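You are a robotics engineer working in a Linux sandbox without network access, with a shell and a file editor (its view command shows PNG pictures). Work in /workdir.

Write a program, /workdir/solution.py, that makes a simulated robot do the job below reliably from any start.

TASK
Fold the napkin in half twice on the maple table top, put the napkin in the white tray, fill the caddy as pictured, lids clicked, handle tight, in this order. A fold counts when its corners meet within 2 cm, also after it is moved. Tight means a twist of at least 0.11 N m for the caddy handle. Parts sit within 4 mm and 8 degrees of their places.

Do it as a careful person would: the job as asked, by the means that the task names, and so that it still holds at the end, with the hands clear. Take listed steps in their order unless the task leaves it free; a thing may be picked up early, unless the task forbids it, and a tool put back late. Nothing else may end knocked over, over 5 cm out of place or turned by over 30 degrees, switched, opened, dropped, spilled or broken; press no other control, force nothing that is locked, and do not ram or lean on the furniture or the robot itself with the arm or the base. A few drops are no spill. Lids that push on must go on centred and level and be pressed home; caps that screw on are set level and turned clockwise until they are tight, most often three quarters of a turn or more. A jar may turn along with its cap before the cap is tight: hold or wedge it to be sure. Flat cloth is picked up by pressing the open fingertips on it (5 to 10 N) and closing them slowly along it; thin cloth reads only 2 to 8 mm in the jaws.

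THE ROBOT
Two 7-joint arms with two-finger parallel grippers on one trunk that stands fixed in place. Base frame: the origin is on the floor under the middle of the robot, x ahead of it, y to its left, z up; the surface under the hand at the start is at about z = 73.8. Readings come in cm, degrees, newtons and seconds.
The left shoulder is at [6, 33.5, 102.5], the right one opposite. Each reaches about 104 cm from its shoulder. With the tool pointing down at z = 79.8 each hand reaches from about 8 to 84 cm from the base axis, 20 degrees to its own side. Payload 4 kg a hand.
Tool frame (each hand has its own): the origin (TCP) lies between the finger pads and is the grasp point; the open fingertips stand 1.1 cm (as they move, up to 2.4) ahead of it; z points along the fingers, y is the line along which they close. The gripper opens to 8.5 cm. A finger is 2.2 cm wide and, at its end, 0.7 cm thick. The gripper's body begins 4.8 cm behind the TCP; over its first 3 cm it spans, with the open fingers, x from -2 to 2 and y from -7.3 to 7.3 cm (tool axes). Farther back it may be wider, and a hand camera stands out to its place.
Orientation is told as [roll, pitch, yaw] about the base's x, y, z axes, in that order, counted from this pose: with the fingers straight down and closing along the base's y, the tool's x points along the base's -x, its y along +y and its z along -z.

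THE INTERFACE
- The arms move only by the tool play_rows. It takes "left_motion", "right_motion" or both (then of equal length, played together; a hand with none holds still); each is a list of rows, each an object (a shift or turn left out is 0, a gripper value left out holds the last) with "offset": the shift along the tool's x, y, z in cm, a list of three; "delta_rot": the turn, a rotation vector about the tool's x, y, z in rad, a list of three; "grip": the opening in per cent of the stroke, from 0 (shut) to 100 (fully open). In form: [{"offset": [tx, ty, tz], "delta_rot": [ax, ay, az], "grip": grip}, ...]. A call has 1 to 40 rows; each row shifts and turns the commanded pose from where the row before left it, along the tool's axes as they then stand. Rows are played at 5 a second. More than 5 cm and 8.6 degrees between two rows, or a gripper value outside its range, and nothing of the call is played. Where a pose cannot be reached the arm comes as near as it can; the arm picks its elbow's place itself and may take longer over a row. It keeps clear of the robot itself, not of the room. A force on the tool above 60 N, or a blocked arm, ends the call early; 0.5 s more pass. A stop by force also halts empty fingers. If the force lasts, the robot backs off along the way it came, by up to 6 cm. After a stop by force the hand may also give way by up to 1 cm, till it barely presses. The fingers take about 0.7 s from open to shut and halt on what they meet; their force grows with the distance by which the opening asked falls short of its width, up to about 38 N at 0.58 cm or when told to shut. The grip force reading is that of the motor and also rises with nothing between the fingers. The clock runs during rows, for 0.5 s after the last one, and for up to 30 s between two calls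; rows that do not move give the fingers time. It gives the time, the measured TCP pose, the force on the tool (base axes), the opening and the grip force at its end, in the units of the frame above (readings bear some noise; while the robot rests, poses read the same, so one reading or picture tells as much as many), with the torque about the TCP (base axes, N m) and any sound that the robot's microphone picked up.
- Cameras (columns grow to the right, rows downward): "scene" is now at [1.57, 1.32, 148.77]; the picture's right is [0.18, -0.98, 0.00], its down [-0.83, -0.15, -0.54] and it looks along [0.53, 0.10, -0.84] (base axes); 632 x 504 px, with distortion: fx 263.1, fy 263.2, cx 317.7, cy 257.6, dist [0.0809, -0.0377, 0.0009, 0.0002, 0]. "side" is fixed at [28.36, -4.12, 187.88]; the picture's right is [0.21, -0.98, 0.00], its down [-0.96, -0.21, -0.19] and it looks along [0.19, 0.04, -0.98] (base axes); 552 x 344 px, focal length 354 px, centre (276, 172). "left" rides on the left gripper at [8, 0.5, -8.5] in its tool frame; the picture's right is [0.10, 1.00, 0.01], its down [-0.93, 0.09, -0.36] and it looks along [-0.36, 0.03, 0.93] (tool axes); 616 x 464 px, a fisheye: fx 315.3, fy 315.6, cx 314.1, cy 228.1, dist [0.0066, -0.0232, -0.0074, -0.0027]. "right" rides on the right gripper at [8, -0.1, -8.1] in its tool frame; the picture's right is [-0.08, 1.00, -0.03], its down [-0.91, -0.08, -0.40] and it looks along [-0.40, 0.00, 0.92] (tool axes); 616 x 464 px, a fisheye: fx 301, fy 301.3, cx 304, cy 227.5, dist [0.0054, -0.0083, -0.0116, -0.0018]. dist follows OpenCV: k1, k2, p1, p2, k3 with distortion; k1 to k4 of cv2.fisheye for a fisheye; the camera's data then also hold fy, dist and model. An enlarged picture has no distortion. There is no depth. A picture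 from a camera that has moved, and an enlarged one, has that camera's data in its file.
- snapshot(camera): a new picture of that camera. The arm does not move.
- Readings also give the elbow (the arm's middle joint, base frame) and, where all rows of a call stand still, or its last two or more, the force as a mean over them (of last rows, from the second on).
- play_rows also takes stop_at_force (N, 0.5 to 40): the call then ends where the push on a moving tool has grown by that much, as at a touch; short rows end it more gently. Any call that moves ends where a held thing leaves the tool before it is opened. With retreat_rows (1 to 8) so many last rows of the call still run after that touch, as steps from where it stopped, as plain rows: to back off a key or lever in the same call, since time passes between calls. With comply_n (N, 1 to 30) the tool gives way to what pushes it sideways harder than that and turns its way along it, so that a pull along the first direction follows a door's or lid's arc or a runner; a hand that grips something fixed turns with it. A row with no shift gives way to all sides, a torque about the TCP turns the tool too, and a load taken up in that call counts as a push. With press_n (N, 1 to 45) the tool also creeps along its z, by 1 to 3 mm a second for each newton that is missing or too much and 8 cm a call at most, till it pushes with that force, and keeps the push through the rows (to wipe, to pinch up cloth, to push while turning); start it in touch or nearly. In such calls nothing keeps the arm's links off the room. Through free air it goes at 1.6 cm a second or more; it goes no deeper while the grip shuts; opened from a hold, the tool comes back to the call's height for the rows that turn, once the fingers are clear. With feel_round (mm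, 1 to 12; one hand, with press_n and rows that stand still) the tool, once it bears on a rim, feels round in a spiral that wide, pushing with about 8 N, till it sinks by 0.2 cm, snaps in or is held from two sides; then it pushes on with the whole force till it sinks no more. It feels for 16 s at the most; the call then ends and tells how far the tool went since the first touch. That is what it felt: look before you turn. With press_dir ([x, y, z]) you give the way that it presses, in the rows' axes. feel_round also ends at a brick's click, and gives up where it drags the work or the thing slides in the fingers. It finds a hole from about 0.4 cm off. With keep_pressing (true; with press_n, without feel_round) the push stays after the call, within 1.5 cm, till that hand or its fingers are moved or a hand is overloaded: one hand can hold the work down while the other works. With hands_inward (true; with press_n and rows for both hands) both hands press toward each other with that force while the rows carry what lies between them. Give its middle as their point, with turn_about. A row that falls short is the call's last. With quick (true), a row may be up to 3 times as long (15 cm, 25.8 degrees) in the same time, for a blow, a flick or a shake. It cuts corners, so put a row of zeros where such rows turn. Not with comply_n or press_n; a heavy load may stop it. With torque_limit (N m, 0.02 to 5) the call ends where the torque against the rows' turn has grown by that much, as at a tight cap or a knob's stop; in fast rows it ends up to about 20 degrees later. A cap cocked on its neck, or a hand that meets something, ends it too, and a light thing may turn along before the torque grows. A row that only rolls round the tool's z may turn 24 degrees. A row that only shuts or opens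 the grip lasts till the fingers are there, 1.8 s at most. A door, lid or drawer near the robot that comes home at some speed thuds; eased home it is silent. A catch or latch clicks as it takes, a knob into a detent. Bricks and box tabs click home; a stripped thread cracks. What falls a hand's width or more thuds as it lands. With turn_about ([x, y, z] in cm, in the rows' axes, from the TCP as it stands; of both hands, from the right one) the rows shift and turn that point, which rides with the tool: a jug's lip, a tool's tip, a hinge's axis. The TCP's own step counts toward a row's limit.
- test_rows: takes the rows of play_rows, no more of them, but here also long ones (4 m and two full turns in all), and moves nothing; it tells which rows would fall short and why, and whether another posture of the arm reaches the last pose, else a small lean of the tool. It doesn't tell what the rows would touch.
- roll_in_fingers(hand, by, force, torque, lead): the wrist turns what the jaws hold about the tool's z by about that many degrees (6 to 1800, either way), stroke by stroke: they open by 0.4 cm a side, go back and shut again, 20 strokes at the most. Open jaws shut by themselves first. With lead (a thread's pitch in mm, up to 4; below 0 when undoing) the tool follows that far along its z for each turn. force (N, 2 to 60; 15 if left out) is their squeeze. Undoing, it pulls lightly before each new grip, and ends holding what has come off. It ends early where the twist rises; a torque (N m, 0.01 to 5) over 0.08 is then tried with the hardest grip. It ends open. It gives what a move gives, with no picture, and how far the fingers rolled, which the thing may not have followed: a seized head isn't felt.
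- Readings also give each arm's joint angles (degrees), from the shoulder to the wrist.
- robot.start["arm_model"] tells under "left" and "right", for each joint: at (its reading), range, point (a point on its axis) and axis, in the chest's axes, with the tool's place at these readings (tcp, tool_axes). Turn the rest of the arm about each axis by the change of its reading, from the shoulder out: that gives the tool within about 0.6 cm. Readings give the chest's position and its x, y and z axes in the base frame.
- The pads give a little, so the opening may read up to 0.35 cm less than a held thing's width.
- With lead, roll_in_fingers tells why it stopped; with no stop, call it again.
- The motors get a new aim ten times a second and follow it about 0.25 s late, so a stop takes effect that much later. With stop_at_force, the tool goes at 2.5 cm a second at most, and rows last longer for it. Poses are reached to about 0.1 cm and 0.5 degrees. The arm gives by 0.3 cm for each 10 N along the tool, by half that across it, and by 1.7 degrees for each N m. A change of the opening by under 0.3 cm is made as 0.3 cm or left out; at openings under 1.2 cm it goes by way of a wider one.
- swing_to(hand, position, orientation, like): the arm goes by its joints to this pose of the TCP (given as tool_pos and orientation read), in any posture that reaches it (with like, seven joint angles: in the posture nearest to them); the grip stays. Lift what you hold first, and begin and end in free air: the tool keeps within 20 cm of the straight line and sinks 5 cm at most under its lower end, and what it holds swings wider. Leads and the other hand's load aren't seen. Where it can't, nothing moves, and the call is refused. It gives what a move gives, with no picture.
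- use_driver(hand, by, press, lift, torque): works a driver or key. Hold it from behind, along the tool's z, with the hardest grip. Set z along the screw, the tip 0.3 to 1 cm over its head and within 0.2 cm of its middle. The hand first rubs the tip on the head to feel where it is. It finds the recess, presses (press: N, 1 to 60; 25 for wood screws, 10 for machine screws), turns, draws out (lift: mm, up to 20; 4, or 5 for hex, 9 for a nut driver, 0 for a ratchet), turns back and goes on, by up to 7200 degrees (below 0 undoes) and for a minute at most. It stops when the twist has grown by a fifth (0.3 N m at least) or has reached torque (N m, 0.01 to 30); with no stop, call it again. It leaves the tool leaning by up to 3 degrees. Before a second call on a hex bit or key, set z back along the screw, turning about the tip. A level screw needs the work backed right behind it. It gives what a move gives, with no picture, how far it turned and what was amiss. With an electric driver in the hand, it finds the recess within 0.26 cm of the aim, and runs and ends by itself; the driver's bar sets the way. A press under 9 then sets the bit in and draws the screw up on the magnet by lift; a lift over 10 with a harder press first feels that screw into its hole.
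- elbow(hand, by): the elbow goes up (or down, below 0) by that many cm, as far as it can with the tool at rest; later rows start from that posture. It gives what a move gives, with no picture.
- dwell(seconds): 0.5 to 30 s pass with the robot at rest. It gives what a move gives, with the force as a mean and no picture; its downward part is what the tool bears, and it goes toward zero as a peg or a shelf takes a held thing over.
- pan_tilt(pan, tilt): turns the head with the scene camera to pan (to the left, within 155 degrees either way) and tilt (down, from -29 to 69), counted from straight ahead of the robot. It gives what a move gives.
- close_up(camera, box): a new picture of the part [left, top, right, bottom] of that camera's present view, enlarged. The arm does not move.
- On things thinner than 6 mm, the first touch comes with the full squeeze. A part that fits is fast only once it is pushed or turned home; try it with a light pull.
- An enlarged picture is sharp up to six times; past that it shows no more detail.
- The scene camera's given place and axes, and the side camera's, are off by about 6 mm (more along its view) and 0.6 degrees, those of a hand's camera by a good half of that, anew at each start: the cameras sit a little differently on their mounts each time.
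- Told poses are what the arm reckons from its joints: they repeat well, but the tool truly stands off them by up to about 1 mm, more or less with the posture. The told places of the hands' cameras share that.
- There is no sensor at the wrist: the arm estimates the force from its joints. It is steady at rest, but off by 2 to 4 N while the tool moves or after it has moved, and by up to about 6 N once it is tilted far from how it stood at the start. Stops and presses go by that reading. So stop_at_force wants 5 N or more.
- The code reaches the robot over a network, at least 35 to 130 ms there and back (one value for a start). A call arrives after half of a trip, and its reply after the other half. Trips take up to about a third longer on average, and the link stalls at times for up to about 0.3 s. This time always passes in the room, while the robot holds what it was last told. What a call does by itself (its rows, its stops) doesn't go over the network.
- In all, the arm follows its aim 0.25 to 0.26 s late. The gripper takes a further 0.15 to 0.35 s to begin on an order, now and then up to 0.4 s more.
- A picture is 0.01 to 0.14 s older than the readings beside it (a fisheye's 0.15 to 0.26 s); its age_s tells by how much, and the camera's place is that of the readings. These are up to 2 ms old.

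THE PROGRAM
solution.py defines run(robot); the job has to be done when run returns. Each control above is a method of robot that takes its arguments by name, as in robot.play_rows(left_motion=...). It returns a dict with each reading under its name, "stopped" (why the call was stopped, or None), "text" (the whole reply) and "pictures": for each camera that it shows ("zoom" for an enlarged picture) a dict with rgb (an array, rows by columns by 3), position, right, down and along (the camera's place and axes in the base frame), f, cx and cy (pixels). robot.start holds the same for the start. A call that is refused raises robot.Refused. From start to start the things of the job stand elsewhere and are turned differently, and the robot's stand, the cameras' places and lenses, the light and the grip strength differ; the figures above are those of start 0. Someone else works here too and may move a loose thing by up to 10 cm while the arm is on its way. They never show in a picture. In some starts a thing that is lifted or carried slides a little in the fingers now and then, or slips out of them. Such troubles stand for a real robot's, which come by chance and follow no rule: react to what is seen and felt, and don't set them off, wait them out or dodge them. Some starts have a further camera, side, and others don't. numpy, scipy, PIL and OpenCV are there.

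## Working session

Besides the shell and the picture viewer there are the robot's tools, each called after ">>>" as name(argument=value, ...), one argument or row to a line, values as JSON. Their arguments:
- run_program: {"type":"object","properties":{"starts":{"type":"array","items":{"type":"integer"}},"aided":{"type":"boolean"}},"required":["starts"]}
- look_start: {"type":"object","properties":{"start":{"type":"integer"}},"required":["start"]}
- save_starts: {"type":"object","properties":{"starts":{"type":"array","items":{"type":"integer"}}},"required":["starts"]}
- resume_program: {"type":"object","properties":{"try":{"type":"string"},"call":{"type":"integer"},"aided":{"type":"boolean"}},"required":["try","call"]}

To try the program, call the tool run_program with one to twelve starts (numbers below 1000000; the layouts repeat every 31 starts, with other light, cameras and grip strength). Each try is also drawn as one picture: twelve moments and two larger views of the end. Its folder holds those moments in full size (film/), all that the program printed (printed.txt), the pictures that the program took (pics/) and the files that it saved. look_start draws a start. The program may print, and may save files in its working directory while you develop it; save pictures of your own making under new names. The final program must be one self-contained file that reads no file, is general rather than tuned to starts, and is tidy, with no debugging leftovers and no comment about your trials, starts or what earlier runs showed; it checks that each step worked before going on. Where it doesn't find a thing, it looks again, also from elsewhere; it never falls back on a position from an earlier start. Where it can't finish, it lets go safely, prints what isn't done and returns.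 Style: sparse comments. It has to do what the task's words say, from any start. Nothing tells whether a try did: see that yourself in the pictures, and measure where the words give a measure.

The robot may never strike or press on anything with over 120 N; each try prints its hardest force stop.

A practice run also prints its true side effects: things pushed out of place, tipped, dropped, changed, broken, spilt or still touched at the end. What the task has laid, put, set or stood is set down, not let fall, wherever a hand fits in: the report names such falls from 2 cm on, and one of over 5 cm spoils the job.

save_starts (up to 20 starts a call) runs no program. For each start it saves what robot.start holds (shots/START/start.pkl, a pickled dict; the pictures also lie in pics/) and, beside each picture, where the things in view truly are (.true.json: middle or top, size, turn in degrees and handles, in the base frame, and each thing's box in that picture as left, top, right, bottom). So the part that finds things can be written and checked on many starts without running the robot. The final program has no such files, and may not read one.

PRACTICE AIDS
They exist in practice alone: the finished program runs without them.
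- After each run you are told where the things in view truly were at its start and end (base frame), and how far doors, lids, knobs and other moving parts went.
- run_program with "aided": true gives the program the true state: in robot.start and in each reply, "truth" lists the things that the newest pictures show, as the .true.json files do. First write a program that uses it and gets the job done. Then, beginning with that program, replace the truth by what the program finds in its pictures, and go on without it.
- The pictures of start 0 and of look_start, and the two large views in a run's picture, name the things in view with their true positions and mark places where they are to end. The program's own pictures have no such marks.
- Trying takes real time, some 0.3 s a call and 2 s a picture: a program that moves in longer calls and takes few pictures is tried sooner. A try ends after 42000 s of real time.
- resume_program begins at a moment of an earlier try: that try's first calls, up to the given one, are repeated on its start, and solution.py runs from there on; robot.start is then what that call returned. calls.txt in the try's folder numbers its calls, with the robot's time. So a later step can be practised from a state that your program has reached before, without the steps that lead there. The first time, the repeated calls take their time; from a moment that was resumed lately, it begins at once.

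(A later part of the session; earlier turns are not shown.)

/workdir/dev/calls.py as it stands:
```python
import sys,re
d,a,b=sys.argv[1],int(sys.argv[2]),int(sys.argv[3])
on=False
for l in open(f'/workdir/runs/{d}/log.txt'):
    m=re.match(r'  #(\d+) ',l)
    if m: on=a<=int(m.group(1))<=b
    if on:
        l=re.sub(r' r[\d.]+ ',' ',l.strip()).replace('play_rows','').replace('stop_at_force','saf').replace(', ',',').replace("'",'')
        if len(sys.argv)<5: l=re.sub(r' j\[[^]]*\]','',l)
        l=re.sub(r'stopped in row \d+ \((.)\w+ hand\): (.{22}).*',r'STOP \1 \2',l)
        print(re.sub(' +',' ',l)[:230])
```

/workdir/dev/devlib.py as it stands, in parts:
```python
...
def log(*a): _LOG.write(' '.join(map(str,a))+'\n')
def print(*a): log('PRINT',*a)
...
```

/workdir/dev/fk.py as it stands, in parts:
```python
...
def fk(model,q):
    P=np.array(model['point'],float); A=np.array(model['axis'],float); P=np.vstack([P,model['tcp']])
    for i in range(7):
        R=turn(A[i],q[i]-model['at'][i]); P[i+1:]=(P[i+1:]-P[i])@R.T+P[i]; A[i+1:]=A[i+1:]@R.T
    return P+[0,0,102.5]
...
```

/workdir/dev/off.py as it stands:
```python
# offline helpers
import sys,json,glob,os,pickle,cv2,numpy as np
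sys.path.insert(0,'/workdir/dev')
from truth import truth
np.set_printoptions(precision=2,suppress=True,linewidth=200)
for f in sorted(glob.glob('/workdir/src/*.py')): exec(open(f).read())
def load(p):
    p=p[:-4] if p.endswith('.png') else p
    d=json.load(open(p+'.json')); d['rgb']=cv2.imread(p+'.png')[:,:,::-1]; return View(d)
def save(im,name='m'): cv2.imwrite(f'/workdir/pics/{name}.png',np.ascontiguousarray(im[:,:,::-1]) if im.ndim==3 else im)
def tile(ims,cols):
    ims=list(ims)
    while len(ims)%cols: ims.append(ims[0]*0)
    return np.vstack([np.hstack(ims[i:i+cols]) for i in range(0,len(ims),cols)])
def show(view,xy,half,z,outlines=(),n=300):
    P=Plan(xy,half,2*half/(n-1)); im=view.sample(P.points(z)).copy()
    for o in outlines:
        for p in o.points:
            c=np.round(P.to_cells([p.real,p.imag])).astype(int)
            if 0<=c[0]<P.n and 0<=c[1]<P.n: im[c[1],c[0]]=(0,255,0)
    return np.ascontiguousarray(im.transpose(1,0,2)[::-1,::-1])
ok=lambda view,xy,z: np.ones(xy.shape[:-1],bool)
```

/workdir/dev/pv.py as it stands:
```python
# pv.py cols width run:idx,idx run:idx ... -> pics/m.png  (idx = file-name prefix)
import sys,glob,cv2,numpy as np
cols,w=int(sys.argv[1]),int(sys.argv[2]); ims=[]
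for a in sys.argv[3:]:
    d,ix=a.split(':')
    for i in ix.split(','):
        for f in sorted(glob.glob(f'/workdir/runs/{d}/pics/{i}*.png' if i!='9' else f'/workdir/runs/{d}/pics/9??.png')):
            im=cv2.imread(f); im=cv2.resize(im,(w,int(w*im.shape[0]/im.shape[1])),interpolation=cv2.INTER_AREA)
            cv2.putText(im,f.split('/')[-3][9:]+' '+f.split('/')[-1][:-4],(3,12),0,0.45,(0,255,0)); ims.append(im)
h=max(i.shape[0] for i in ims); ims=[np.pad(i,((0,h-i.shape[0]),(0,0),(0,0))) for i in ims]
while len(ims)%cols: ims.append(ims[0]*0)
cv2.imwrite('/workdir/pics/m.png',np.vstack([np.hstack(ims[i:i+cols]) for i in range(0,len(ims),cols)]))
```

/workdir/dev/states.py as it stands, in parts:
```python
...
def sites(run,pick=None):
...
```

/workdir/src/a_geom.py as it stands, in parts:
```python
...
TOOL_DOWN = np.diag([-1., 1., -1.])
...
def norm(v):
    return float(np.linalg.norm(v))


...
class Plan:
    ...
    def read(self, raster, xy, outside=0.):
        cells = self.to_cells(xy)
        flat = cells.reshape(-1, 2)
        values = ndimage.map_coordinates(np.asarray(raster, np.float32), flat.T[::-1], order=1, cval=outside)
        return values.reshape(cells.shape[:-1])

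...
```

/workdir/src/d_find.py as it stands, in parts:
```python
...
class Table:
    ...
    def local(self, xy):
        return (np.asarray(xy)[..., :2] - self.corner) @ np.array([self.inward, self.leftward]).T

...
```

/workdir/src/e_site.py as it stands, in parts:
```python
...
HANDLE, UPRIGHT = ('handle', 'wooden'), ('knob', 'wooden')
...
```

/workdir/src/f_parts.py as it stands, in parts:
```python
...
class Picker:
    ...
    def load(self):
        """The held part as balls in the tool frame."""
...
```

View /workdir/pics/m.png

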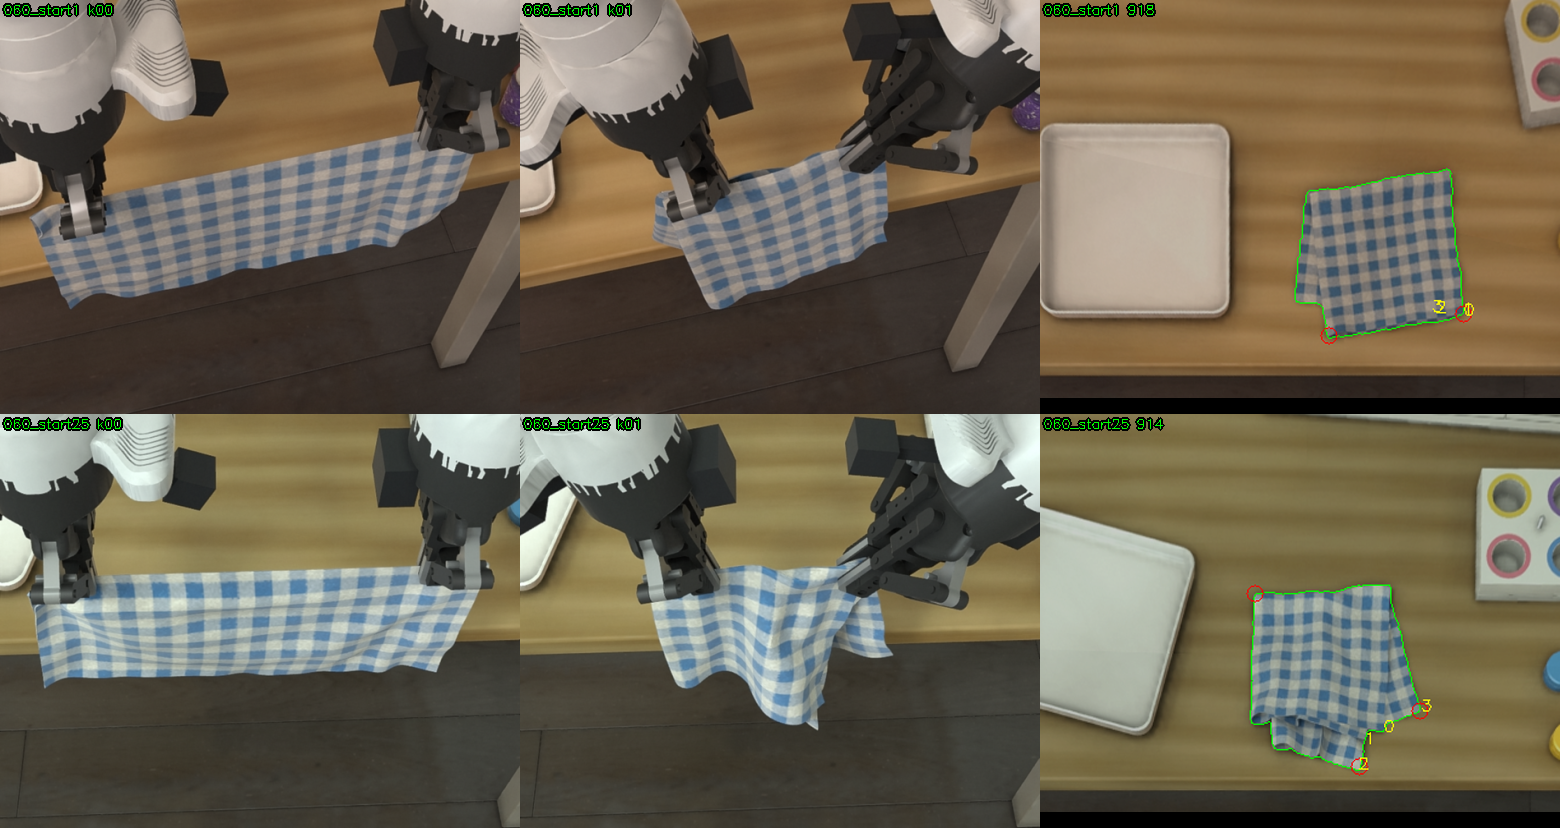

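```bash
cd /workdir && for d in $(ls runs | awk -F_ '$1>=35 && $1<=58'); do echo "== $d $(grep -h 'PARAMS' runs/$d/log.txt | cut -c1-110)"; grep -h '^pinched\|^HANG\|spread' runs/$d/log.txt | sed 's/array//g; s/  */ /g' | cut -c1-140 | head -4; done
```

```text
== 035_start0 
pinched 9 [('left', 0.2), ('right', 0.17)]
HANG 1.4,15.8,-14.6 -0.0,-15.8,-14.5 1.0,-13.6,-13.8 2.5,14.1,-14.7
NAP 20 call 206 4.3,59.7,0.1 4.1,27.8,0.7 4.2,27.4,0.8 4.1,59.4,0.0 open 0.5 near [0.4 0.4 0.4 0.4] spread 32.3 box 32.6 17.0
pinched 51 [('left', 0.75), ('right', 0.29)]
== 036_start0 
pinched 2 [('left', 0.0)]
== 037_start0 
pinched 2 [('left', 0.0)]
== 038_start0 
pinched 1 [('left', 0.81)]
HANG -7.6,-3.2,-10.3 -2.2,0.0,-16.6 -5.4,2.0,-16.8 -5.8,1.7,-15.8
NAP 30 call 267 15.7,72.3,0.5 18.5,76.8,0.4 14.1,80.3,2.1 14.5,79.8,1.9 open 0.21 near [5.3 5.2 0.7 0.7] spread 8.3 box 18.4 14.3
== 039_start0 
pinched 0 [('left', 0.23)]
NAP 30 call 270 25.8,62.6,2.4 24.9,60.8,2.8 23.8,59.7,2.5 24.4,61.1,2.6 open 0.26 near [2. 0.6 1.5 0.6] spread 3.4 box 17.0 16.1
== 040_start0 PARAMS {'off': 6}
pinched 44 [('left', 0.29), ('right', 0.64)]
HANG 0.6,8.8,-12.8 -1.6,8.0,-12.6 -1.6,8.5,-13.1 -0.8,8.5,-13.4
NAP 30 call 242 6.2,51.8,0.0 5.7,51.3,0.9 5.4,51.8,0.8 5.9,51.7,0.1 open 0.25 near [0.3 0.6 0.6 0.3] spread 1.1 box 17.8 16.5
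pinched 0 [('right', 0.2)]
== 041_start0 PARAMS {'g2': 6.4, 'off': 6.5, 'f2': 20, 'tm': 'spine', 'bite': 4}
pinched 41 [('left', 0.64), ('right', 0.55)]
HANG 0.7,7.8,-13.3 -0.6,7.7,-13.3 -0.6,7.3,-14.6 0.5,7.3,-14.4
NAP 30 call 242 6.1,51.7,0.0 5.8,51.4,0.9 4.7,51.3,0.8 4.9,51.0,0.0 open 0.26 near [1. 1. 0.9 0.9] spread 1.6 box 17.8 16.6
pinched 1 [('left', 0.49)]
== 042_start0 PARAMS {'off': 6}
pinched 46 [('left', 0.64), ('right', 0.61)]
HANG -1.1,-8.5,-12.6 1.2,-7.8,-12.7 1.2,-7.0,-14.5 0.2,-8.0,-12.9
NAP 30 call 243 6.1,34.7,0.2 6.5,35.0,0.0 4.4,36.4,0.0 6.1,34.7,0.1 open 0.26 near [0.1 0.4 2.4 0.1] spread 2.5 box 18.2 16.9
pinched 0 [('right', 0.43)]
== 043_start0 PARAMS {'off': 6.5, 'f2': 20, 'tm': 'spine', 'bite': 3.6}
pinched 44 [('left', 0.64), ('right', 0.52)]
HANG -0.7,-8.8,-12.6 1.0,-8.0,-12.5 1.5,-7.1,-14.4 0.5,-8.3,-13.0
NAP 30 call 241 6.0,34.4,0.1 6.6,35.0,0.0 4.7,35.9,0.0 6.0,34.5,0.0 open 0.26 near [0.1 0.7 1.8 0.1] spread 2.0 box 18.1 17.0
pinched 1 [('left', 0.87)]
== 044_start0 
NAP 30 call 352 0.2,55.5,0.1 2.8,30.0,0.4 2.8,29.2,0.8 0.3,55.5,0.0 open 0.46 near [0.1 0.9 0.9 0.1] spread 26.5 box 31.8 18.2
== 045_start0 
== 046_start0 
pinched 46 [('left', 0.29), ('right', 0.49)]
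HANG -0.1,-8.0,-12.2 0.4,-7.9,-12.8 0.9,-7.0,-14.5 -0.3,-6.3,-14.8
NAP 30 call 265 7.2,34.8,0.0 6.6,35.1,0.0 4.7,36.3,0.0 4.4,36.8,0.4 open 0.28 near [0.6 0.6 0.7 0.7] spread 3.4 box 18.4 16.9
pinched 0 [('right', 0.2)]
== 047_start0 
pinched 46 [('left', 0.52), ('right', 0.29)]
HANG -0.8,-8.8,-12.5 0.9,-7.8,-12.8 0.9,-7.1,-14.4 0.0,-8.4,-13.0
NAP 30 call 244 6.2,34.4,0.1 6.6,35.2,0.0 4.8,36.1,0.0 6.1,34.6,0.0 open 0.27 near [0.2 0.7 2. 0.2] spread 2.2 box 18.2 17.2
pinched 0 [('right', 0.2)]
== 048_start0 PARAMS {'rise': 1.3}
pinched 46 [('left', 0.29), ('right', 0.32)]
HANG -0.5,-8.4,-12.9 0.3,-7.6,-13.1 0.9,-6.6,-14.8 -0.1,-6.6,-15.0
== 049_start0 PARAMS {'lean': 20, 'rise': 0.7}
pinched 46 [('left', 0.32), ('right', 0.32)]
HANG -0.4,-8.0,-12.9 0.7,-7.4,-12.8 0.6,-6.6,-14.6 -0.1,-7.6,-13.0
== 050_start0 PARAMS {'rise': 0.6, 'g2': 5.4, 'until': 0.3, 'f2': 12, 'off': 6.3}
pinched 43 [('left', 0.2), ('right', 0.2)]
HANG -0.4,-7.8,-14.3 0.2,-6.4,-14.5 7.8,5.4,-15.8 -4.1,9.7,-21.0
== 051_start0 PARAMS {'rise': 0.6, 'g2': 6.0, 'until': 0.3, 'f2': 12, 'off': 6.3}
pinched 43 [('left', 0.35), ('right', 0.32)]
HANG -0.8,-9.4,-12.5 1.2,-6.4,-14.3 1.0,-5.7,-15.9 1.1,-8.8,-12.9
== 052_start0 PARAMS {'rise': 0.5, 'g2': 4.8, 'until': 0.25, 'f2': 12, 'off': 6.3}
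pinched 43 [('left', 0.32), ('right', 0.2)]
HANG -0.6,-8.0,-14.3 -0.1,-7.0,-14.5 7.2,1.4,-15.6 0.4,3.1,-20.6
== 053_start0 PARAMS {'rise': 0.6, 'g2': 8, 'until': 0.3, 'in_l': 1.5, 'in_r': 0.2}
pinched 39 [('left', 0.43), ('right', 0.32)]
HANG -0.7,-7.3,-12.9 0.4,-7.0,-12.7 0.7,-6.0,-14.6 -0.3,-5.8,-14.8
== 054_start0 PARAMS {'rise': 0.5, 'g2': 4.6, 'until': 0.25, 'in_l': 0.6, 'in_r': 0.0}
pinched 36 [('left', 0.29), ('right', 0.17)]
HANG -1.5,-7.7,-14.2 0.1,-6.3,-14.4 4.6,-0.1,-16.3 -1.0,3.2,-20.2
== 055_start0 
pinched 45 [('left', 0.35), ('right', 0.29)]
HANG -6.4,0.6,-12.6 -6.4,-0.9,-12.4 -5.4,-1.1,-14.0 -5.0,-0.2,-14.3
== 056_start0 
HANG -7.1,0.2,-12.2 -6.7,-1.0,-11.7 -5.9,-1.3,-13.4 -6.1,-0.0,-13.3
== 057_start0 
HANG -7.4,0.5,-10.2 -6.1,-1.0,-10.0 -5.7,-1.3,-11.5 -6.1,-0.3,-12.0
== 058_start0 
HANG -7.7,0.2,-12.6 -7.0,-0.9,-13.0 -6.3,-1.0,-14.1 -7.6,0.1,-13.0
```

```bash
cd /workdir
python3 dev/calls.py 060_start2 50 63 j | grep -v '^NAP\|close_up' | sed 's/F\[[^]]*\]//g' | cut -c1-230; python3 dev/calls.py 060_start25 91 94 j | sed 's/F\[[^]]*\]//g'| cut -c1-230; python3 dev/calls.py 060_start2 92 95 j | sed 's/F\[[^]]*\]//g'| cut -c1-230;  python3 dev/calls.py 060_start2 320 324 j | sed 's/F\[[^]]*\]//g'| cut -c1-230; sed -n 60,61p runs/060_start2/calls.txt | cut -c1-300; python3 -c "
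import pickle
s=pickle.load(open('shots/0/start.pkl','rb')); print(s['arm_model']['right']['range'],s['arm_model']['left']['range'])"; cat dev/fk.py
```

```text
#50 t104.3 R [33.71,-3.35,122.17] [0.3,10.3,119.2]  g0.15 j[73,19,33,54,0,112,-102]
#51 t108.3 R [33.78,-3.28,82.06] [-0.2,10.3,119.1]  g0.15 j[73,36,28,109,-9,42,-103]
#52 t114.4 R [68.98,-5.54,93.1] [-2.1,10.9,118.7]  g0.15 j[35,59,25,34,-10,86,-83]
#54 t116.1 R [69.69,-5.21,98.84] [-7.4,13.2,117.5]  g0.15 j[36,54,26,34,-9,85,-84]
take -43 (3.6,10,True)
#56 t120.5 L [45.15,-6.41,86.23] [0.0,15.0,151.4]  g3.6 j[37,37,-16,96,25,37,-39]
#57 t121.7 L [45.11,-6.36,83.25] [0.0,15.0,151.4]  g3.6 j[39,39,-14,97,26,33,-41]
#58 t123.1 L [45.19,-6.31,77.66] [0.0,15.0,151.5]  g3.6 j[41,45,-11,99,30,25,-45]
#59 {press_n: 10} t126.3 L [46.41,-5.26,77.41] [0.2,15.8,151.3]  g0.15 j[39,45,-10,100,31,23,-44]
pinched 10 [(left,array([ 6.4,41. ]),0.15)]
#60 t128.2 L [46.47,-5.02,90.55] [-0.1,15.2,151.3]  g0.12 j[33,33,-19,93,23,43,-35] R [69.7,-5.15,98.82] [-7.5,13.2,117.5]  g0.15 j[36,54,26,34,-9,85,-84]
carried [(0.2,0),(8.3,1)]
#61 t129.0 L [46.48,-5.03,90.49] [-0.1,15.1,151.3]  g0.12 j[33,33,-19,93,23,43,-35] R [69.58,-5.12,98.82] [-7.5,13.2,117.5]  g0.15 j[36,54,26,35,-9,85,-84]
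carried [(39.1,8),(28.4,84)]
#62 {saf: 5} t134.1 L [40.42,-4.93,88.31] [-0.2,15.1,151.3]  g0.12 j[40,30,-17,103,25,37,-43]
stretched 22.9 -> 31.0 pull 0.1 1
#63 t138.2 L [32.26,12.21,82.03] [0.5,16.3,67.7]  g0.12 j[-17,42,-58,126,37,31,47] R [35.43,-18.77,82.01] [-0.1,10.5,119.1]  g0.15 j[57,27,28,128,-4,28,-88]
#91 {press_n: 10} t170.1 L [52.14,0.2,76.82] [0.1,0.0,-130.9]  g0.2 j[32,52,-6,80,6,49,-89]
pinched 3 [(left,array([10.3,46.9]),0.2)]
#92 t172.3 L [52.16,0.35,94.05] [-0.3,-0.1,-130.9]  g0.2 j[32,40,-6,68,4,72,-87] R [72.02,-5.07,105.31] [-9.1,24.1,135.7]  g0.15 j[38,49,22,36,3,80,-68]
carried [(0.1,0),(11.5,0)]
#93 t173.1 L [52.16,0.35,94.01] [-0.3,-0.1,-130.9]  g0.2 j[32,40,-6,68,4,72,-87] R [72.02,-5.06,105.3] [-9.1,24.1,135.7]  g0.15 j[38,49,22,36,3,80,-68]
carried [(37.1,12),(25.2,72)]
#94 {saf: 5} t178.1 L [46.65,1.95,90.93] [-0.3,-0.1,-131.0]  g0.2 j[34,35,-6,84,4,61,-89]
stretched 21.4 -> 31.0 pull -0.2 1
#92 {press_n: 10} t204.8 L [46.08,-9.31,77.56] [0.3,-15.0,-128.7]  g0.53 j[24,57,-29,76,12,50,-100]
pinched 12 [(left,array([ 4.9,39.4]),0.53)]
#93 t206.2 L [46.15,-9.2,81.89] [-0.1,-14.9,-128.6]  g0.15 j[24,54,-30,75,10,55,-99] R [70.37,-7.81,82.61] [-0.5,5.5,-102.3]  g0.15 j[14,64,-16,42,9,72,54]
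#94 t212.6 L [49.73,8.3,111.85] [-0.2,-14.1,144.7]  g0.15 j[32,40,7,37,-3,117,8] R [52.21,-15.94,112.09] [-0.6,5.9,-101.9]  g0.15 j[5,25,-20,63,3,91,55]
carried [(17.0,0),(16.8,2)]
#95 {saf: 5} t215.5 L [49.37,11.03,111.79] [-0.1,-14.1,144.7]  g0.15 j[31,37,7,43,-2,114,10] STOP l the force on the tool 
stretched 24.6 -> 27.1 pull 1.8 1
#320 t805.4 L [45.48,-6.11,85.97] [0.2,0.0,-136.4]  g3.63 j[78,62,75,80,121,-82,132]
#321 t806.4 L [45.4,-6.15,83.06] [0.2,0.0,-136.3]  g3.63 j[78,63,73,82,119,-78,133]
#322 t807.8 L [45.38,-6.09,77.42] [-0.2,0.4,-136.3]  g3.63 j[78,68,70,84,115,-74,134]
#323 {press_n: 10} t815.7 L [45.61,-6.17,77.32] [0.1,0.0,-136.3]  g0.4 j[77,68,69,83,116,-73,135]
pinched 3 [(left,array([ 6.2,41.6]),0.4)]
#324 t817.1 L [45.47,-6.19,80.47] [-0.3,0.4,-136.2]  g0.15 j[78,65,70,82,119,-76,133] R [66.29,-15.21,81.17] [-0.1,0.0,-117.9]  g0.15 j[7,58,-22,60,20,65,34]
carried [(0.1,0),(0.7,1)]
60 128.2 s play_rows
61 129.0 s play_rows
[[-175.0, 175.0], [-126.0, 126.0], [-175.0, 175.0], [2.0, 145.0], [-175.0, 175.0], [-117.0, 117.0], [-175.0, 175.0]] [[-175.0, 175.0], [-126.0, 126.0], [-175.0, 175.0], [2.0, 145.0], [-175.0, 175.0], [-117.0, 117.0], [-175.0, 175.0]]
exec(open('/workdir/dev/off.py').read())
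def fk(model,q):
    P=np.array(model['point'],float); A=np.array(model['axis'],float); P=np.vstack([P,model['tcp']])
    for i in range(7):
        R=turn(A[i],q[i]-model['at'][i]); P[i+1:]=(P[i+1:]-P[i])@R.T+P[i]; A[i+1:]=A[i+1:]@R.T
    return P+[0,0,102.5]
if __name__=='__main__':
    s=pickle.load(open('/workdir/dev/starts/2.pkl','rb')); m=s['arm_model']
    print(m['left']['range'], m['left']['axis'][0])
    print(fk(m['left'],[67, 73, 56, 50, -36, 84, 66]).round(0).tolist()); print(fk(m['right'],[0, 90, -100, 59, 94, 98, 27]).round(0).tolist())
    import re
    for r in ('059_start2','059_start7'):
      for l in open(f'/workdir/runs/{r}/log.txt'):
        if 'press_n' in l:
            js=re.findall(r'j(\[[^]]*\])',l)
            if len(js)==2: print(l[:7],[fk(m[h],eval(j))[[3,5]].round(0).tolist() for h,j in zip(('left','right'),js)])
```

```bash
cd /workdir && cat > dev/q1.py <<'E'
exec(open('/workdir/dev/fk.py').read().split("if __name__")[0])
import re,glob
s=pickle.load(open('/workdir/dev/starts/2.pkl','rb')); m=s['arm_model']
rows=[]
for f in glob.glob('/workdir/runs/0[3-6]*/log.txt'):
    for l in open(f):
        for h,p,o,j in re.findall(r'([LR]) (\[[^]]*\]) (\[[^]]*\]) F\[[^]]*\] g\S+ j(\[[^]]*\])',l):
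            p,o,j=map(lambda x:np.array(eval(x)),(p,o,j))
            R=Rotation.from_euler('xyz',o,degrees=True).as_matrix()@TOOL_DOWN
            w=p-30.95*R[:,2]-[6,33.5*(1 if h=='L' else -1),102.5]
            rows.append((round(norm(w),1),f.split('/')[-2],l[:7],h,w.round(0).tolist(),j.tolist()))
rows.sort(reverse=True)
for r in rows[:14]: print(*r)
for q4 in (2,10,20,30,34,40,50): 
    P=fk(m['right'],[36,54,26,q4,-9,85,-84]); print(q4,norm(P[5]-P[1]),norm(P[5]-[6,-33.5,102.5]))
E
python3 dev/q1.py
```

```text
73.8 033_start22   #117  R [53.0, 51.0, 2.0] [44, 88, -30, 1, -7, 83, 149]
73.8 033_start22   #116  R [53.0, 51.0, 2.0] [44, 88, -30, 1, -7, 83, 149]
73.8 033_start22   #115  R [53.0, 51.0, 2.0] [44, 88, -30, 2, -7, 83, 149]
73.8 033_start22   #112  R [51.0, 46.0, 28.0] [41, 68, -28, 1, -8, 88, 140]
73.7 060_start2   #152  L [55.0, -34.0, 35.0] [31, 60, 12, 3, -12, 117, 9]
72.9 033_start22   #110  R [51.0, 52.0, -6.0] [42, 88, -26, 18, -25, 59, 84]
72.8 033_start22   #74 p R [50.0, 53.0, -4.0] [42, 86, -26, 19, -20, 61, 81]
72.8 033_start22   #72 p R [50.0, 53.0, -4.0] [42, 87, -26, 19, -20, 61, 81]
72.7 042_start0   #251  R [51.0, 51.0, -10.0] [38, 98, -81, 19, 29, 38, 68]
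72.7 042_start0   #250  R [51.0, 51.0, -10.0] [38, 98, -81, 19, 29, 39, 68]
72.5 042_start0   #249  R [50.0, 52.0, -2.0] [38, 89, -70, 22, 36, 46, 50]
72.5 040_start0   #251  R [50.0, 52.0, -9.0] [38, 96, -78, 22, 28, 36, 64]
72.5 040_start0   #250  R [51.0, 51.0, -10.0] [36, 98, -79, 21, 28, 36, 67]
72.5 040_start0   #249  R [51.0, 51.0, -11.0] [37, 98, -80, 21, 28, 36, 67]
2 73.50878816112788 73.74757568374926
10 73.26349972800274 73.51413342544306
20 72.46599948900399 72.730150077031
30 71.12931103002092 71.40545623725565
34 70.44595317863794 70.72645289828795
40 69.26431892278929 69.5508637187584
50 66.88630435452556 67.18160559355218
```

```bash
cd /workdir && f() { python3 dev/calls.py $1 $2 $3 | grep -v '^NAP\|close_up' | cut -c1-200; echo; }; f 060_start7 259 263; f 060_start7 212 214; f 060_start2 148 151; f 060_start2 224 229; grep -n '^strays' runs/060_start1/log.txt | cut -c1-150; tail -5 runs/060_start7/printed.txt; python3 - <<'E'
exec(open('/workdir/dev/fk.py').read().split("if __name__")[0])
s=pickle.load(open('/workdir/dev/starts/2.pkl','rb')); m=s['arm_model']
P=fk(m['right'],[36,54,26,34,-9,85,-84]); print(norm(P[3]-P[1]),norm(P[5]-P[3]))
E
```

```text
#259 t573.2 L [34.78,5.64,84.39] [0.0,-0.1,136.6] F[-0.6,0.7,-0.7] g3.63
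#260 t575.0 L [34.8,5.7,81.68] [0.0,-0.1,137.1] F[1.0,-0.3,0.1] g3.63
#261 t576.4 L [34.73,5.51,75.95] [-0.4,0.1,136.6] F[0.8,0.5,1.3] g3.63
#262 {press_n: 10} t579.4 L [35.97,6.57,75.84] [-0.1,0.3,136.5] F[-1.2,-2.3,11.0] g0.31
pinched 0 [(left,array([ 6.2,50.2]),0.31)]
#263 t580.5 L [35.99,6.78,77.15] [-0.1,0.1,136.5] F[0.6,0.4,-1.8] g0.16 R [54.02,-16.76,79.24] [-13.4,9.8,-59.0] F[-1.4,-0.2,1.6] g0.04 STOP r the held thing left th

#212 {saf: 8} t451.2 R [50.58,-20.7,78.63] [0.0,-5.2,-80.0] F[-0.8,0.0,4.0] g5.23
#213 t452.9 R [50.58,-20.75,78.7] [0.1,-4.8,-80.0] F[-2.0,-0.8,2.8] g3.55
#214 snapshot {camera: right} t

#148 t347.7 L [44.28,-1.78,77.62] [-0.2,0.0,140.4] F[0.8,0.4,0.5] g3.6 R [61.39,-13.35,77.6] [0.3,0.1,142.6] F[-1.3,-0.8,1.5] g3.6
#149 {press_n: 10} t350.8 L [45.48,-0.79,77.3] [-0.1,0.4,140.2] F[-0.3,-3.4,10.7] g0.28 R [62.51,-11.98,77.33] [0.2,0.3,142.5] F[-2.0,-4.8,8.1] g0.4
pinched 6 [(left,array([ 5.7,46. ]),0.28),(right,array([21.3,32.6]),0.4)]
#150 t352.1 L [45.56,-0.43,80.41] [0.1,-0.1,140.2] F[-0.8,-1.6,-0.8] g0.19 R [62.33,-11.88,80.42] [0.3,0.1,142.5] F[-0.1,-0.4,-2.2] g0.03 STOP r the held thing left th
the fingers do not hold the napkin
#151 t354.2 R [50.46,-29.26,91.93] [-0.1,0.1,141.1] F[-0.1,-2.9,-3.4] g0.0 STOP r the held thing left th

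#224 t548.2 R [51.46,-9.62,85.87] [0.3,-0.1,-114.5] F[-2.4,-2.8,-1.1] g3.6
#225 t549.4 R [51.55,-9.8,82.96] [-0.3,0.1,-115.1] F[-1.6,-1.3,-1.5] g3.6
#226 t551.0 R [51.51,-9.69,77.53] [-0.1,-0.3,-114.6] F[-1.1,-4.0,-0.9] g3.6
#227 {press_n: 10} t554.0 R [53.26,-10.2,77.3] [0.0,0.1,-114.3] F[-4.5,0.2,9.6] g0.31
pinched 1 [(right,array([11.9,37.3]),0.31)]
#228 t556.0 L [62.79,15.03,81.14] [-0.4,0.6,98.0] F[0.1,0.8,0.7] g0.03 R [53.21,-10.23,80.48] [0.3,-0.1,-114.4] F[-2.7,-1.6,-0.4] g0.15
the fingers do not hold the napkin
#229 t557.5 L [55.01,25.54,88.09] [0.0,0.8,130.0] F[0.3,-1.3,-0.4] g0.0 STOP l the held thing left th

28:strays {'pink lid': 0, 'purple lid': 0, 'yellow lid': 0}
40:strays {'pink lid': 0, 'purple lid': 0}
52:strays {'pink lid': 0}
132:strays {'wooden handle': 130}
42.07692257811527 31.44215793210325
```

```bash
cd /workdir
cat dev/states.py dev/n5.py; sed -n 1,227p src/d_find.py | grep -n "def " ; sed -n '/^def find_handle/,/^def find_upright/p' src/d_find.py; python3 dev/pv.py 3 520 060_start1:906,907 060_start25:909
```

```text
# offline: all panoramas of a run as Site objects
exec(open('/workdir/dev/off.py').read())
import re
log=print
class _R: pass
def sites(run,pick=None):
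    d=f'/workdir/runs/{run}'; k=int(re.search(r'start(\d+)',run).group(1))
    st=pickle.load(open(sorted(glob.glob(d+'/state_*.pkl'))[0],'rb'))
    fs=sorted(f[:-5] for f in glob.glob(d+'/pics/[0-8]*.json'))
    idx=[i for i,f in enumerate(fs) if f.endswith('scene') and len(fs[i+1:i+9])==8 and all(g.endswith('zoom') for g in fs[i+1:i+9])]
    for j,i in enumerate(idx):
        if pick is not None and j not in pick and j-len(idx) not in pick: continue
        _R.start=pickle.load(open(f'/workdir/dev/starts/{k}.pkl','rb')); b=Bot(_R); site=Site(b)
        b.errors,b.whites,b.wood=st['errors'],st['whites'],st['wood']; site.table=Table.__new__(Table); site.table.__dict__.update(st['table']); site.arm=getattr(b,st['arm'])
        site.caddy,site.tray=Sighting(*st['caddy']),Sighting(*st['tray'])
        b.views['scene']=load(fs[i]); vs=[b.corrected('scene',load(f)) for f in fs[i:i+9]]
        site.scene=stitch(vs[0],vs[1:]); site.take_stock(); yield j,site
def topview(site,k=0.14,s=(42,-4),t=(80,20)):
    tb=site.table; S,Tt=np.meshgrid(np.arange(*s,-k),np.arange(*t,-k),indexing='ij')
    xy=tb.corner+S[...,None]*tb.inward+Tt[...,None]*tb.leftward
    im=site.scene.sample(np.dstack([xy,np.full(S.shape,tb.z+.2)])).copy()
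    return im,(lambda p:tuple(int(round(v)) for v in ((np.array([s[0],t[0]])-tb.local(p))/k)[::-1])),xy
exec(open('/workdir/dev/states.py').read())
import time
for run,pick in (('059_start1',(0,)),('059_start7',(4,)),('033_start22',(0,))):
    for j,site in sites(run,pick):
        F=Folder(Picker(site)); t=time.time()
        for a in site.bot.arms: site.bot.state[a.name+'_tool_pos']=site.parking(a)[0]
        site.parts={n:p for n,p in site.parts.items() if n not in F.strays()}
        class Stop(Exception): pass
        def pinch(plan,f=None): print('   cost',round(plan.cost),[(a.name,site.table.local(s.pos),norm(yaw_and_lean(s.axes)[1]).__round__()) for a,s in plan.stances.items()]); raise Stop
        F.draper.pinch=pinch; F.first_crease()
        try: F.open_up()
        except Stop: print('   ',run,j,round(time.time()-t,1))
20:def shade_of(view, outline, z):
25:def find_shakers(view, middle, half, top, allowed):
40:def lid_outline(view, xy, top):
44:def find_lids(view, middle, half, top, allowed):
60:def by_colour(sightings):
70:def find_caddy(view, middle, half, top, allowed):
78:        def agreement(yaw):
90:def handle_outline(view, xy, yaw, z, cell=0.02):
94:def match_handle(view, photo, centre, yaws, z, likely, count):
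100:def fit_handle(view, xy, yaw, z):
108:def find_handle(view, middle, half, z, allowed):
124:def find_upright_handle(view, middle, radius, top):
127:    def outline(xy):
140:def has_hole(view, point):
149:def find_tray(view, middle, half, top, allowed):
166:    def __init__(self, view, z):
177:    def woodiness(self, shade):
180:    def _find_edges(self, view, border):
181:        def support(yaw):
195:    def _find_boards(self, photo, wooden):
210:    def local(self, xy):
213:    def spot(self, depth, side):
216:    def in_view(self, view, xy, z):
def find_handle(view, middle, half, z, allowed):
    """The lying handle; its yaw points from the knob to the foot."""
    blocks = int(np.ceil(half / 11))
    steps = (np.arange(blocks) * 2 + 1 - blocks) * half / blocks
    guesses = []
    for centre in np.array(list(itertools.product(steps, steps))) + middle:
        photo = Photo(view, centre, half / blocks + 6, z, 0.12, floor=0.2)
        likely = allowed(view, photo.xy, z) & (photo.mean(is_warm(photo.tint), 0.6) > 0.8)
        likely &= np.abs(photo.xy - centre).max(2) <= half / blocks
        if likely.any():
            guesses += match_handle(view, photo, centre, np.arange(0, 180, 6), z, likely, 3)
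    guesses = sorted(guesses, key=lambda guess: -guess.score)[:5]
    fits = [fit_handle(view, guess.xy, guess.yaw + flip, z) for guess in guesses for flip in (0, 180)]
    return max((fit for fit in fits if fit.score > 0.4), key=lambda fit: fit.score, default=None)


def find_upright_handle(view, middle, radius, top):
```

View /workdir/pics/m.png

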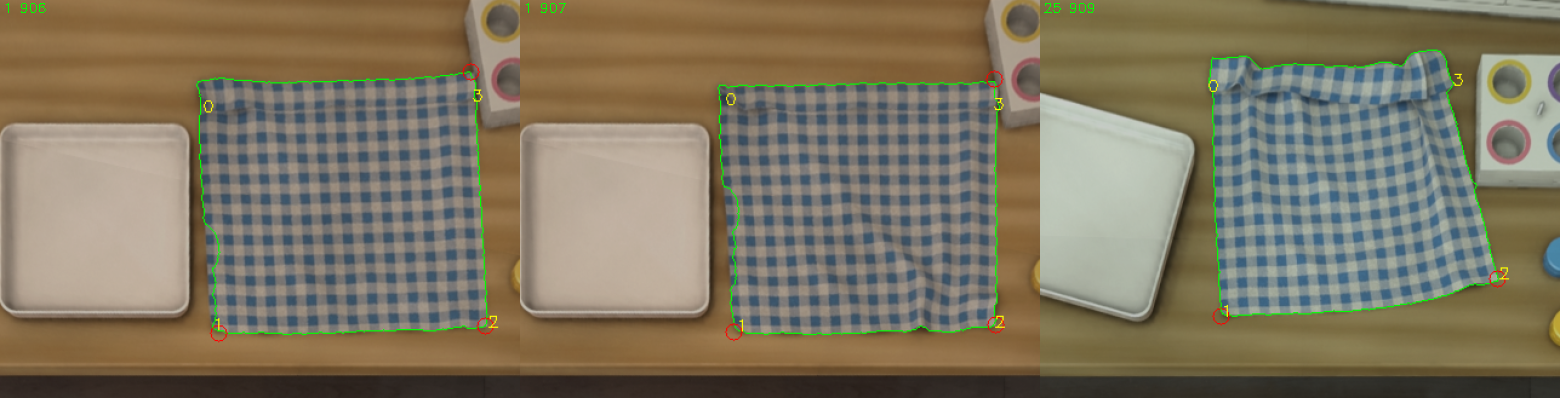

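```bash
cd /workdir && cat > dev/q2.py <<'E'
exec(open('/workdir/dev/states.py').read())
for run,pick in (('060_start1',(0,1,2,3,4,5,6,7)),('060_start25',(0,3,5)),('060_start2',(0,1)),('060_start7',(0,-3))):
    for j,site in sites(run,pick):
        h=site.parts.get(HANDLE); print(run,j,len(site.parts),h and (site.table.local(h.xy).round(1),round(h.score,2)),'caddy',site.table.local(site.caddy.xy).round(1))
E
python3 dev/q2.py; sed -n 90,107p src/d_find.py; cat src/f_parts.py
```

```text
060_start1 0 9 (array([35.3,  6.9]), 0.52) caddy [28.3 19.6]
060_start1 1 9 (array([ 9. , 56.8]), 0.48) caddy [34.7 18.9]
060_start1 2 9 (array([13.3, 56.8]), 0.5) caddy [34.7 18.9]
060_start1 3 9 (array([35.3,  6.9]), 0.49) caddy [34.7 18.9]
060_start1 4 9 (array([35.3,  6.9]), 0.48) caddy [34.7 18.9]
060_start1 5 9 (array([11.5, 56.9]), 0.45) caddy [34.7 18.9]
060_start1 6 9 (array([35.3,  6.9]), 0.47) caddy [34.7 18.9]
060_start1 7 9 (array([35.3,  6.9]), 0.49) caddy [34.7 18.9]
060_start25 0 9 (array([45.1,  4. ]), 0.68) caddy [27.  23.2]
060_start25 3 9 (array([45.7,  3.7]), 0.68) caddy [27.1 23.2]
060_start25 5 9 (array([45.1,  4. ]), 0.67) caddy [27.1 23.2]
060_start2 0 9 (array([36.5, 22.2]), 0.56) caddy [26.8 22.3]
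060_start2 1 9 (array([ 6.2, 16. ]), 0.77) caddy [26.8 22.3]
060_start7 0 9 (array([22.6,  9.7]), 0.62) caddy [32.6 21.7]
060_start7 5 9 (array([22.6,  9.9]), 0.62) caddy [33.  21.6]
def handle_outline(view, xy, yaw, z, cell=0.02):
    return Outline.turned_body(HANDLE_PROFILE, at(xy, z), at(way(yaw), 0), view.eye, z, 110, cell)


def match_handle(view, photo, centre, yaws, z, likely, count):
    turned = np.array([photo.match(handle_outline(view, centre, yaw, z, 0.05)) for yaw in yaws])
    return [Sighting(xy, yaws[turned.argmax(0)[cell]], quality, 0j)
            for xy, cell, quality in photo.peaks(turned.max(0) * likely, 0., count)]


def fit_handle(view, xy, yaw, z):
    photo = Photo(view, xy, 9, z, floor=0.2)
    near = np.linalg.norm(photo.xy - xy, axis=2) < 1.5
    xy, yaw, quality, _ = match_handle(view, photo, xy, yaw + np.arange(-8, 9, 2), z, near, 1)[0]
    xy, more, share = snap(view, handle_outline(view, xy, yaw, z), xy, 0, z, 0.25)
    return Sighting(xy, wrap(yaw + more), (quality + share) / 2, 0j)




ALL_ROUND = range(0, 360, 10)
TILTS = range(-40, 41, 5)

Grasp = collections.namedtuple('Grasp', 'width gap tips back mark')
GRASPS = {'shaker': Grasp(3.6, 5.2, 3., 1.3, SHAKER_HEIGHT), 'lid': Grasp(3.9, 5.2, 0.2, 0.6, LID_HEIGHT),
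          'handle': Grasp(1.4, 3.2, 0.3, 1.05, HANDLE_RADIUS), 'knob': Grasp(2.75, 4.6, 6.3, 1.6, HANDLE_LENGTH)}


def title(name):
    return f'{name[1]} {name[0]}'


class Picker:
    """Picks up and sets down the small parts. A part's mark is the point on it that the pictures give."""

    def __init__(self, site):
        self.site, self.bot, self.arm = site, site.bot, site.arm
        self.name = self.offset = self.grip_axes = self.grip_yaw = None

    def grips(self, name, part, foot=0., tilts=TILTS, skip=()):
        """For each tilt, the best way to hold a part from above."""
        grasp = GRASPS[name[0]]
        if name == HANDLE:
            yaws, leans = tilted(part.yaw + np.repeat([0, -20, 20, 180, 160, 200], 3), tilts)
            leans += (way(yaws + 90) * np.resize([0, -14, 14], len(yaws))).T
        else:
            yaws, leans = tilted(ALL_ROUND, tilts)
        rise = np.abs(tool(yaws, leans)[:, 2]) @ [1.1, grasp.gap / 2, grasp.back]
        points = at(part.xy, self.site.level(foot + grasp.tips)) + np.outer(rise, UP)
        stances = self.site.stances(self.arm, points, tip_reach(grasp.width) - grasp.back, yaws, leans, grasp.gap,
                                    (name, *skip))
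        askew = np.abs(wrap(yaws - part.yaw, 180)) * (name == HANDLE)
        stances = [stance._replace(cost=stance.cost + more) for stance, more in zip(stances, askew)]
        each = len(stances) // len(tilts)
        return [min(stances[i:i + each], key=lambda stance: stance.cost) for i in range(0, len(stances), each)]

    def sight(self, view, name, xy, radius, top=None):
        top = self.site.level(GRASPS[name[0]].mark) if top is None else top
        if name == UPRIGHT:
            return find_upright_handle(view, xy, radius, top)
        if name == HANDLE:
            return find_handle(view, xy, radius, top, within(xy, radius))
        seen = FINDERS[name[0]](view, xy, radius + 4, top, within(xy, radius))
        return next((part for part in seen if hue_gap(part.shade, name[1]) < 40), None)

    def hover(self, stance, gap=None, height=7.):
        """Go above a pose, higher where something is in the way, and take a picture."""
        site, arm, R = self.site, self.arm, stance.axes
        carried = ([self.name], self.load()) if self.name else ()
        for more in np.arange(0, 8, 1.5):
            pos = arm.within_reach(stance.pos + (height + more) * UP, R)
            if site.clearance(pos[None], R[None], gap or arm.gap, *carried) > 0.8:
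                break
        site.travel(arm, pos, R, gap, *carried)
        return self.bot.look(arm.name)

    def take(self, name, choose):
        """Look at a part from close by and grip it in the way that choose gives for it."""
        site, arm, grasp = self.site, self.arm, GRASPS[name[0]]
        for _ in range(4):
            if name not in site.parts:
                self.search(name)
            view = self.hover(choose(site.parts[name]), grasp.gap)
            known = site.parts.pop(name)
            seen = self.sight(view, name, known.xy, 2.5)
            if seen:
                break
        else:
            raise Trouble(f'the {title(name)} is not where it was seen')
        if name == HANDLE and abs(wrap(seen.yaw - known.yaw)) > 90:
            seen = seen._replace(yaw=seen.yaw + 180)
        site.parts[name] = seen
        _, pos, R = choose(seen)
        if angle_between(R, arm.axes) > 12:
            self.hover(Stance(0, pos, R))
        arm.move(pos + 4.5 * UP, R)
        if arm.move(pos, R, speed=0.5, settle=1, stop_at_force=8) and arm.pos[2] > pos[2] + 0.3:
            arm.shift(6 * UP)
            raise Trouble(f'the fingers met something on their way to the {title(name)}')
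        arm.grip(0)
        if abs(arm.gap - grasp.width + 0.1) > 0.4:
            self.let_go(grasp.gap)
            raise Trouble(f'the fingers missed the {title(name)}')
        if name[0] in FINDERS:
            seen = self.sight(self.bot.look(arm.name), name, seen.xy, 1.) or seen
        self.offset = arm.axes.T @ (at(seen.xy, site.level(grasp.mark)) - arm.pos) * [1, 0, 1]
        self.name, self.grip_axes = name, arm.axes
        self.grip_yaw = seen.yaw + wrap(heading(arm.axes[:, 1]) + 90 - seen.yaw, 180)
        del site.parts[name]

    def load(self):
        """The held part as balls in the tool frame."""
        kind = self.name[0]
        if kind == 'handle':
            spots = [at(s * way(self.grip_yaw), 0) for s in (-3.4, 3.4)]
        else:
            spots = [-UP * (HEIGHTS[kind] - 1.2), -UP * 0.2]
        return [(*(self.offset + self.grip_axes.T @ spot), RADII[kind] + 0.2) for spot in spots]

    def placings(self, mark, spins=ALL_ROUND, skip=(), tip=np.eye(3)):
        """Ways to bring the held part's mark to a point, turned about the upright by each spin."""
        poses = [yaw_and_lean(turn(UP, spin) @ tip @ self.grip_axes) for spin in spins]
        yaws, leans = map(np.array, zip(*poses))
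        return self.site.stances(self.arm, mark - tool(yaws, leans) @ self.offset, 0, yaws, leans,
                                 GRASPS[self.name[0]].width + 1, (self.name, *skip))

    def check_hold(self):
        if abs(self.arm.gap - GRASPS[self.name[0]].width + 0.1) > 0.6:
            raise Trouble(f'the {title(self.name)} slipped out of the fingers')

    def has_slid(self, view):
        self.check_hold()
        mark = self.arm.pos + self.arm.axes @ self.offset
        seen = self.sight(view, self.name, mark[:2], 1.5, mark[2])
        log('slid', self.name, seen and (seen.xy - mark[:2], round(seen.score, 2)))  # DEV
        return not seen or norm(seen.xy - mark[:2]) > 0.12

    def lower(self, stance, above=1.5, force=6):
        """Come down on a pose until the part bears; gives how high above the pose that was."""
        self.arm.move(stance.pos + above * UP, stance.axes, speed=2.5, settle=1)
        self.check_hold()
        self.arm.move(stance.pos - 0.5 * UP, stance.axes, speed=0.3, stop_at_force=force)
        return self.arm.pos[2] - stance.pos[2]

    def let_go(self, gap=None, rise=6.):
        arm = self.arm
        arm.grip(gap or GRASPS[self.name[0]].width + 1.1)
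        arm.move(arm.within_reach(arm.pos + rise * UP, arm.axes), speed=2.5)
        self.name = None

    def set_down(self, xy, spins=ALL_ROUND):
        name, site = self.name, self.site
        stances = self.placings(at(xy, site.level(GRASPS[name[0]].mark)), spins)
        best = np.argmin([stance.cost + 0.02 * abs(wrap(spin)) for stance, spin in zip(stances, spins)])
        site.travel(self.arm, stances[best].pos + 2 * UP, stances[best].axes, None, [name], self.load())
        self.lower(stances[best])
        site.parts[name] = Sighting(np.array(xy), self.grip_yaw + spins[best], 1., 0j)
        self.let_go()

    def chooser(self, name, xy, foot=0., skip=()):
        """Chooses the grip whose tilt suits both the part's place and its goal."""
        def choose(part):
            pairs = zip(self.grips(name, part), self.grips(name, part._replace(xy=xy), foot, skip=skip))
            return min(pairs, key=lambda pair: pair[0].cost + (name != HANDLE) * pair[1].cost)[0]
        return choose

    def move(self, name, xy, yaws=None):
        self.take(name, self.chooser(name, xy))
        self.set_down(xy, ALL_ROUND if yaws is None else np.subtract(yaws, self.grip_yaw))

    def free_spot(self, name, wanted):
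        """The place with the most room among those that wanted rates well."""
        site = self.site
        spots = np.array([site.table.spot(depth, side) for depth in range(4, 42) for side in range(4, 60)])
        best, bare = None, site.bareness(spots, 3.)
        for yaw in site.table.yaw + np.arange(0, 180 if name == HANDLE else 1, 30):
            room = np.min([np.minimum(site.room(np.c_[spots + (x, y), np.full(len(spots), site.table.z)], radius, [name]),
                                      site.table.local(spots + (x, y)).min(1) - 3.5)
                           for x, y, radius, _ in part_posts(name[0], np.zeros(2), yaw)], axis=0)
            far = np.linalg.norm(spots - self.arm.shoulder[:2], axis=1)
            liking = np.min([wanted(spots + (x, y)) for x, y, _, _ in part_posts(name[0], np.zeros(2), yaw)], axis=0)
            worth = (np.minimum(room, 3.5) + 8 * np.minimum(room, 1) + liking + 3 * bare
                     - 0.1 * np.maximum(0, 33 - far) - 0.6 * np.maximum(0, far - 68))
            if best is None or worth.max() > best[0]:
                best = worth.max(), spots[worth.argmax()], yaw
        return best[1:]

    def search(self, name):
        """Look for a part with the head's camera, then with the hand's from several places."""
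        site = self.site
        site.survey()
        for depth, side in ((26, 14), (10, 18), (30, 38), (12, 44)):
            if name in site.parts:
                return
            point = at(site.table.spot(depth, side), site.level(24))
            view = self.hover(site.stance(self.arm, point, 0, *tilted(ALL_ROUND, TILTS), STROKE), STROKE, 0)
            site.add_sightings(view, point[:2], 24)
        if name not in site.parts:
            raise Trouble(f'the {title(name)} is not to be found')

    def recover(self):
        """After a mishap: set down what is still held and take stock again."""
        if self.name and self.arm.gap > 0.8:
            here = self.arm.pos[:2]
            xy, yaw = self.free_spot(self.name, lambda spots: -0.1 * np.linalg.norm(spots - here, axis=1))
            self.set_down(xy, [yaw - self.grip_yaw, yaw - self.grip_yaw + 180] if self.name == HANDLE else ALL_ROUND)
        else:
            self.name = None
            self.site.survey()

    def persist(self, step, *arguments, tries=5):
        for attempt in range(tries):
            try:
                if attempt:
                    self.recover()
                return step(*arguments)
            except Trouble as trouble:
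                print(f'{trouble}; {"giving up" if attempt == tries - 1 else "trying again"}')
                last = trouble
        raise last
```

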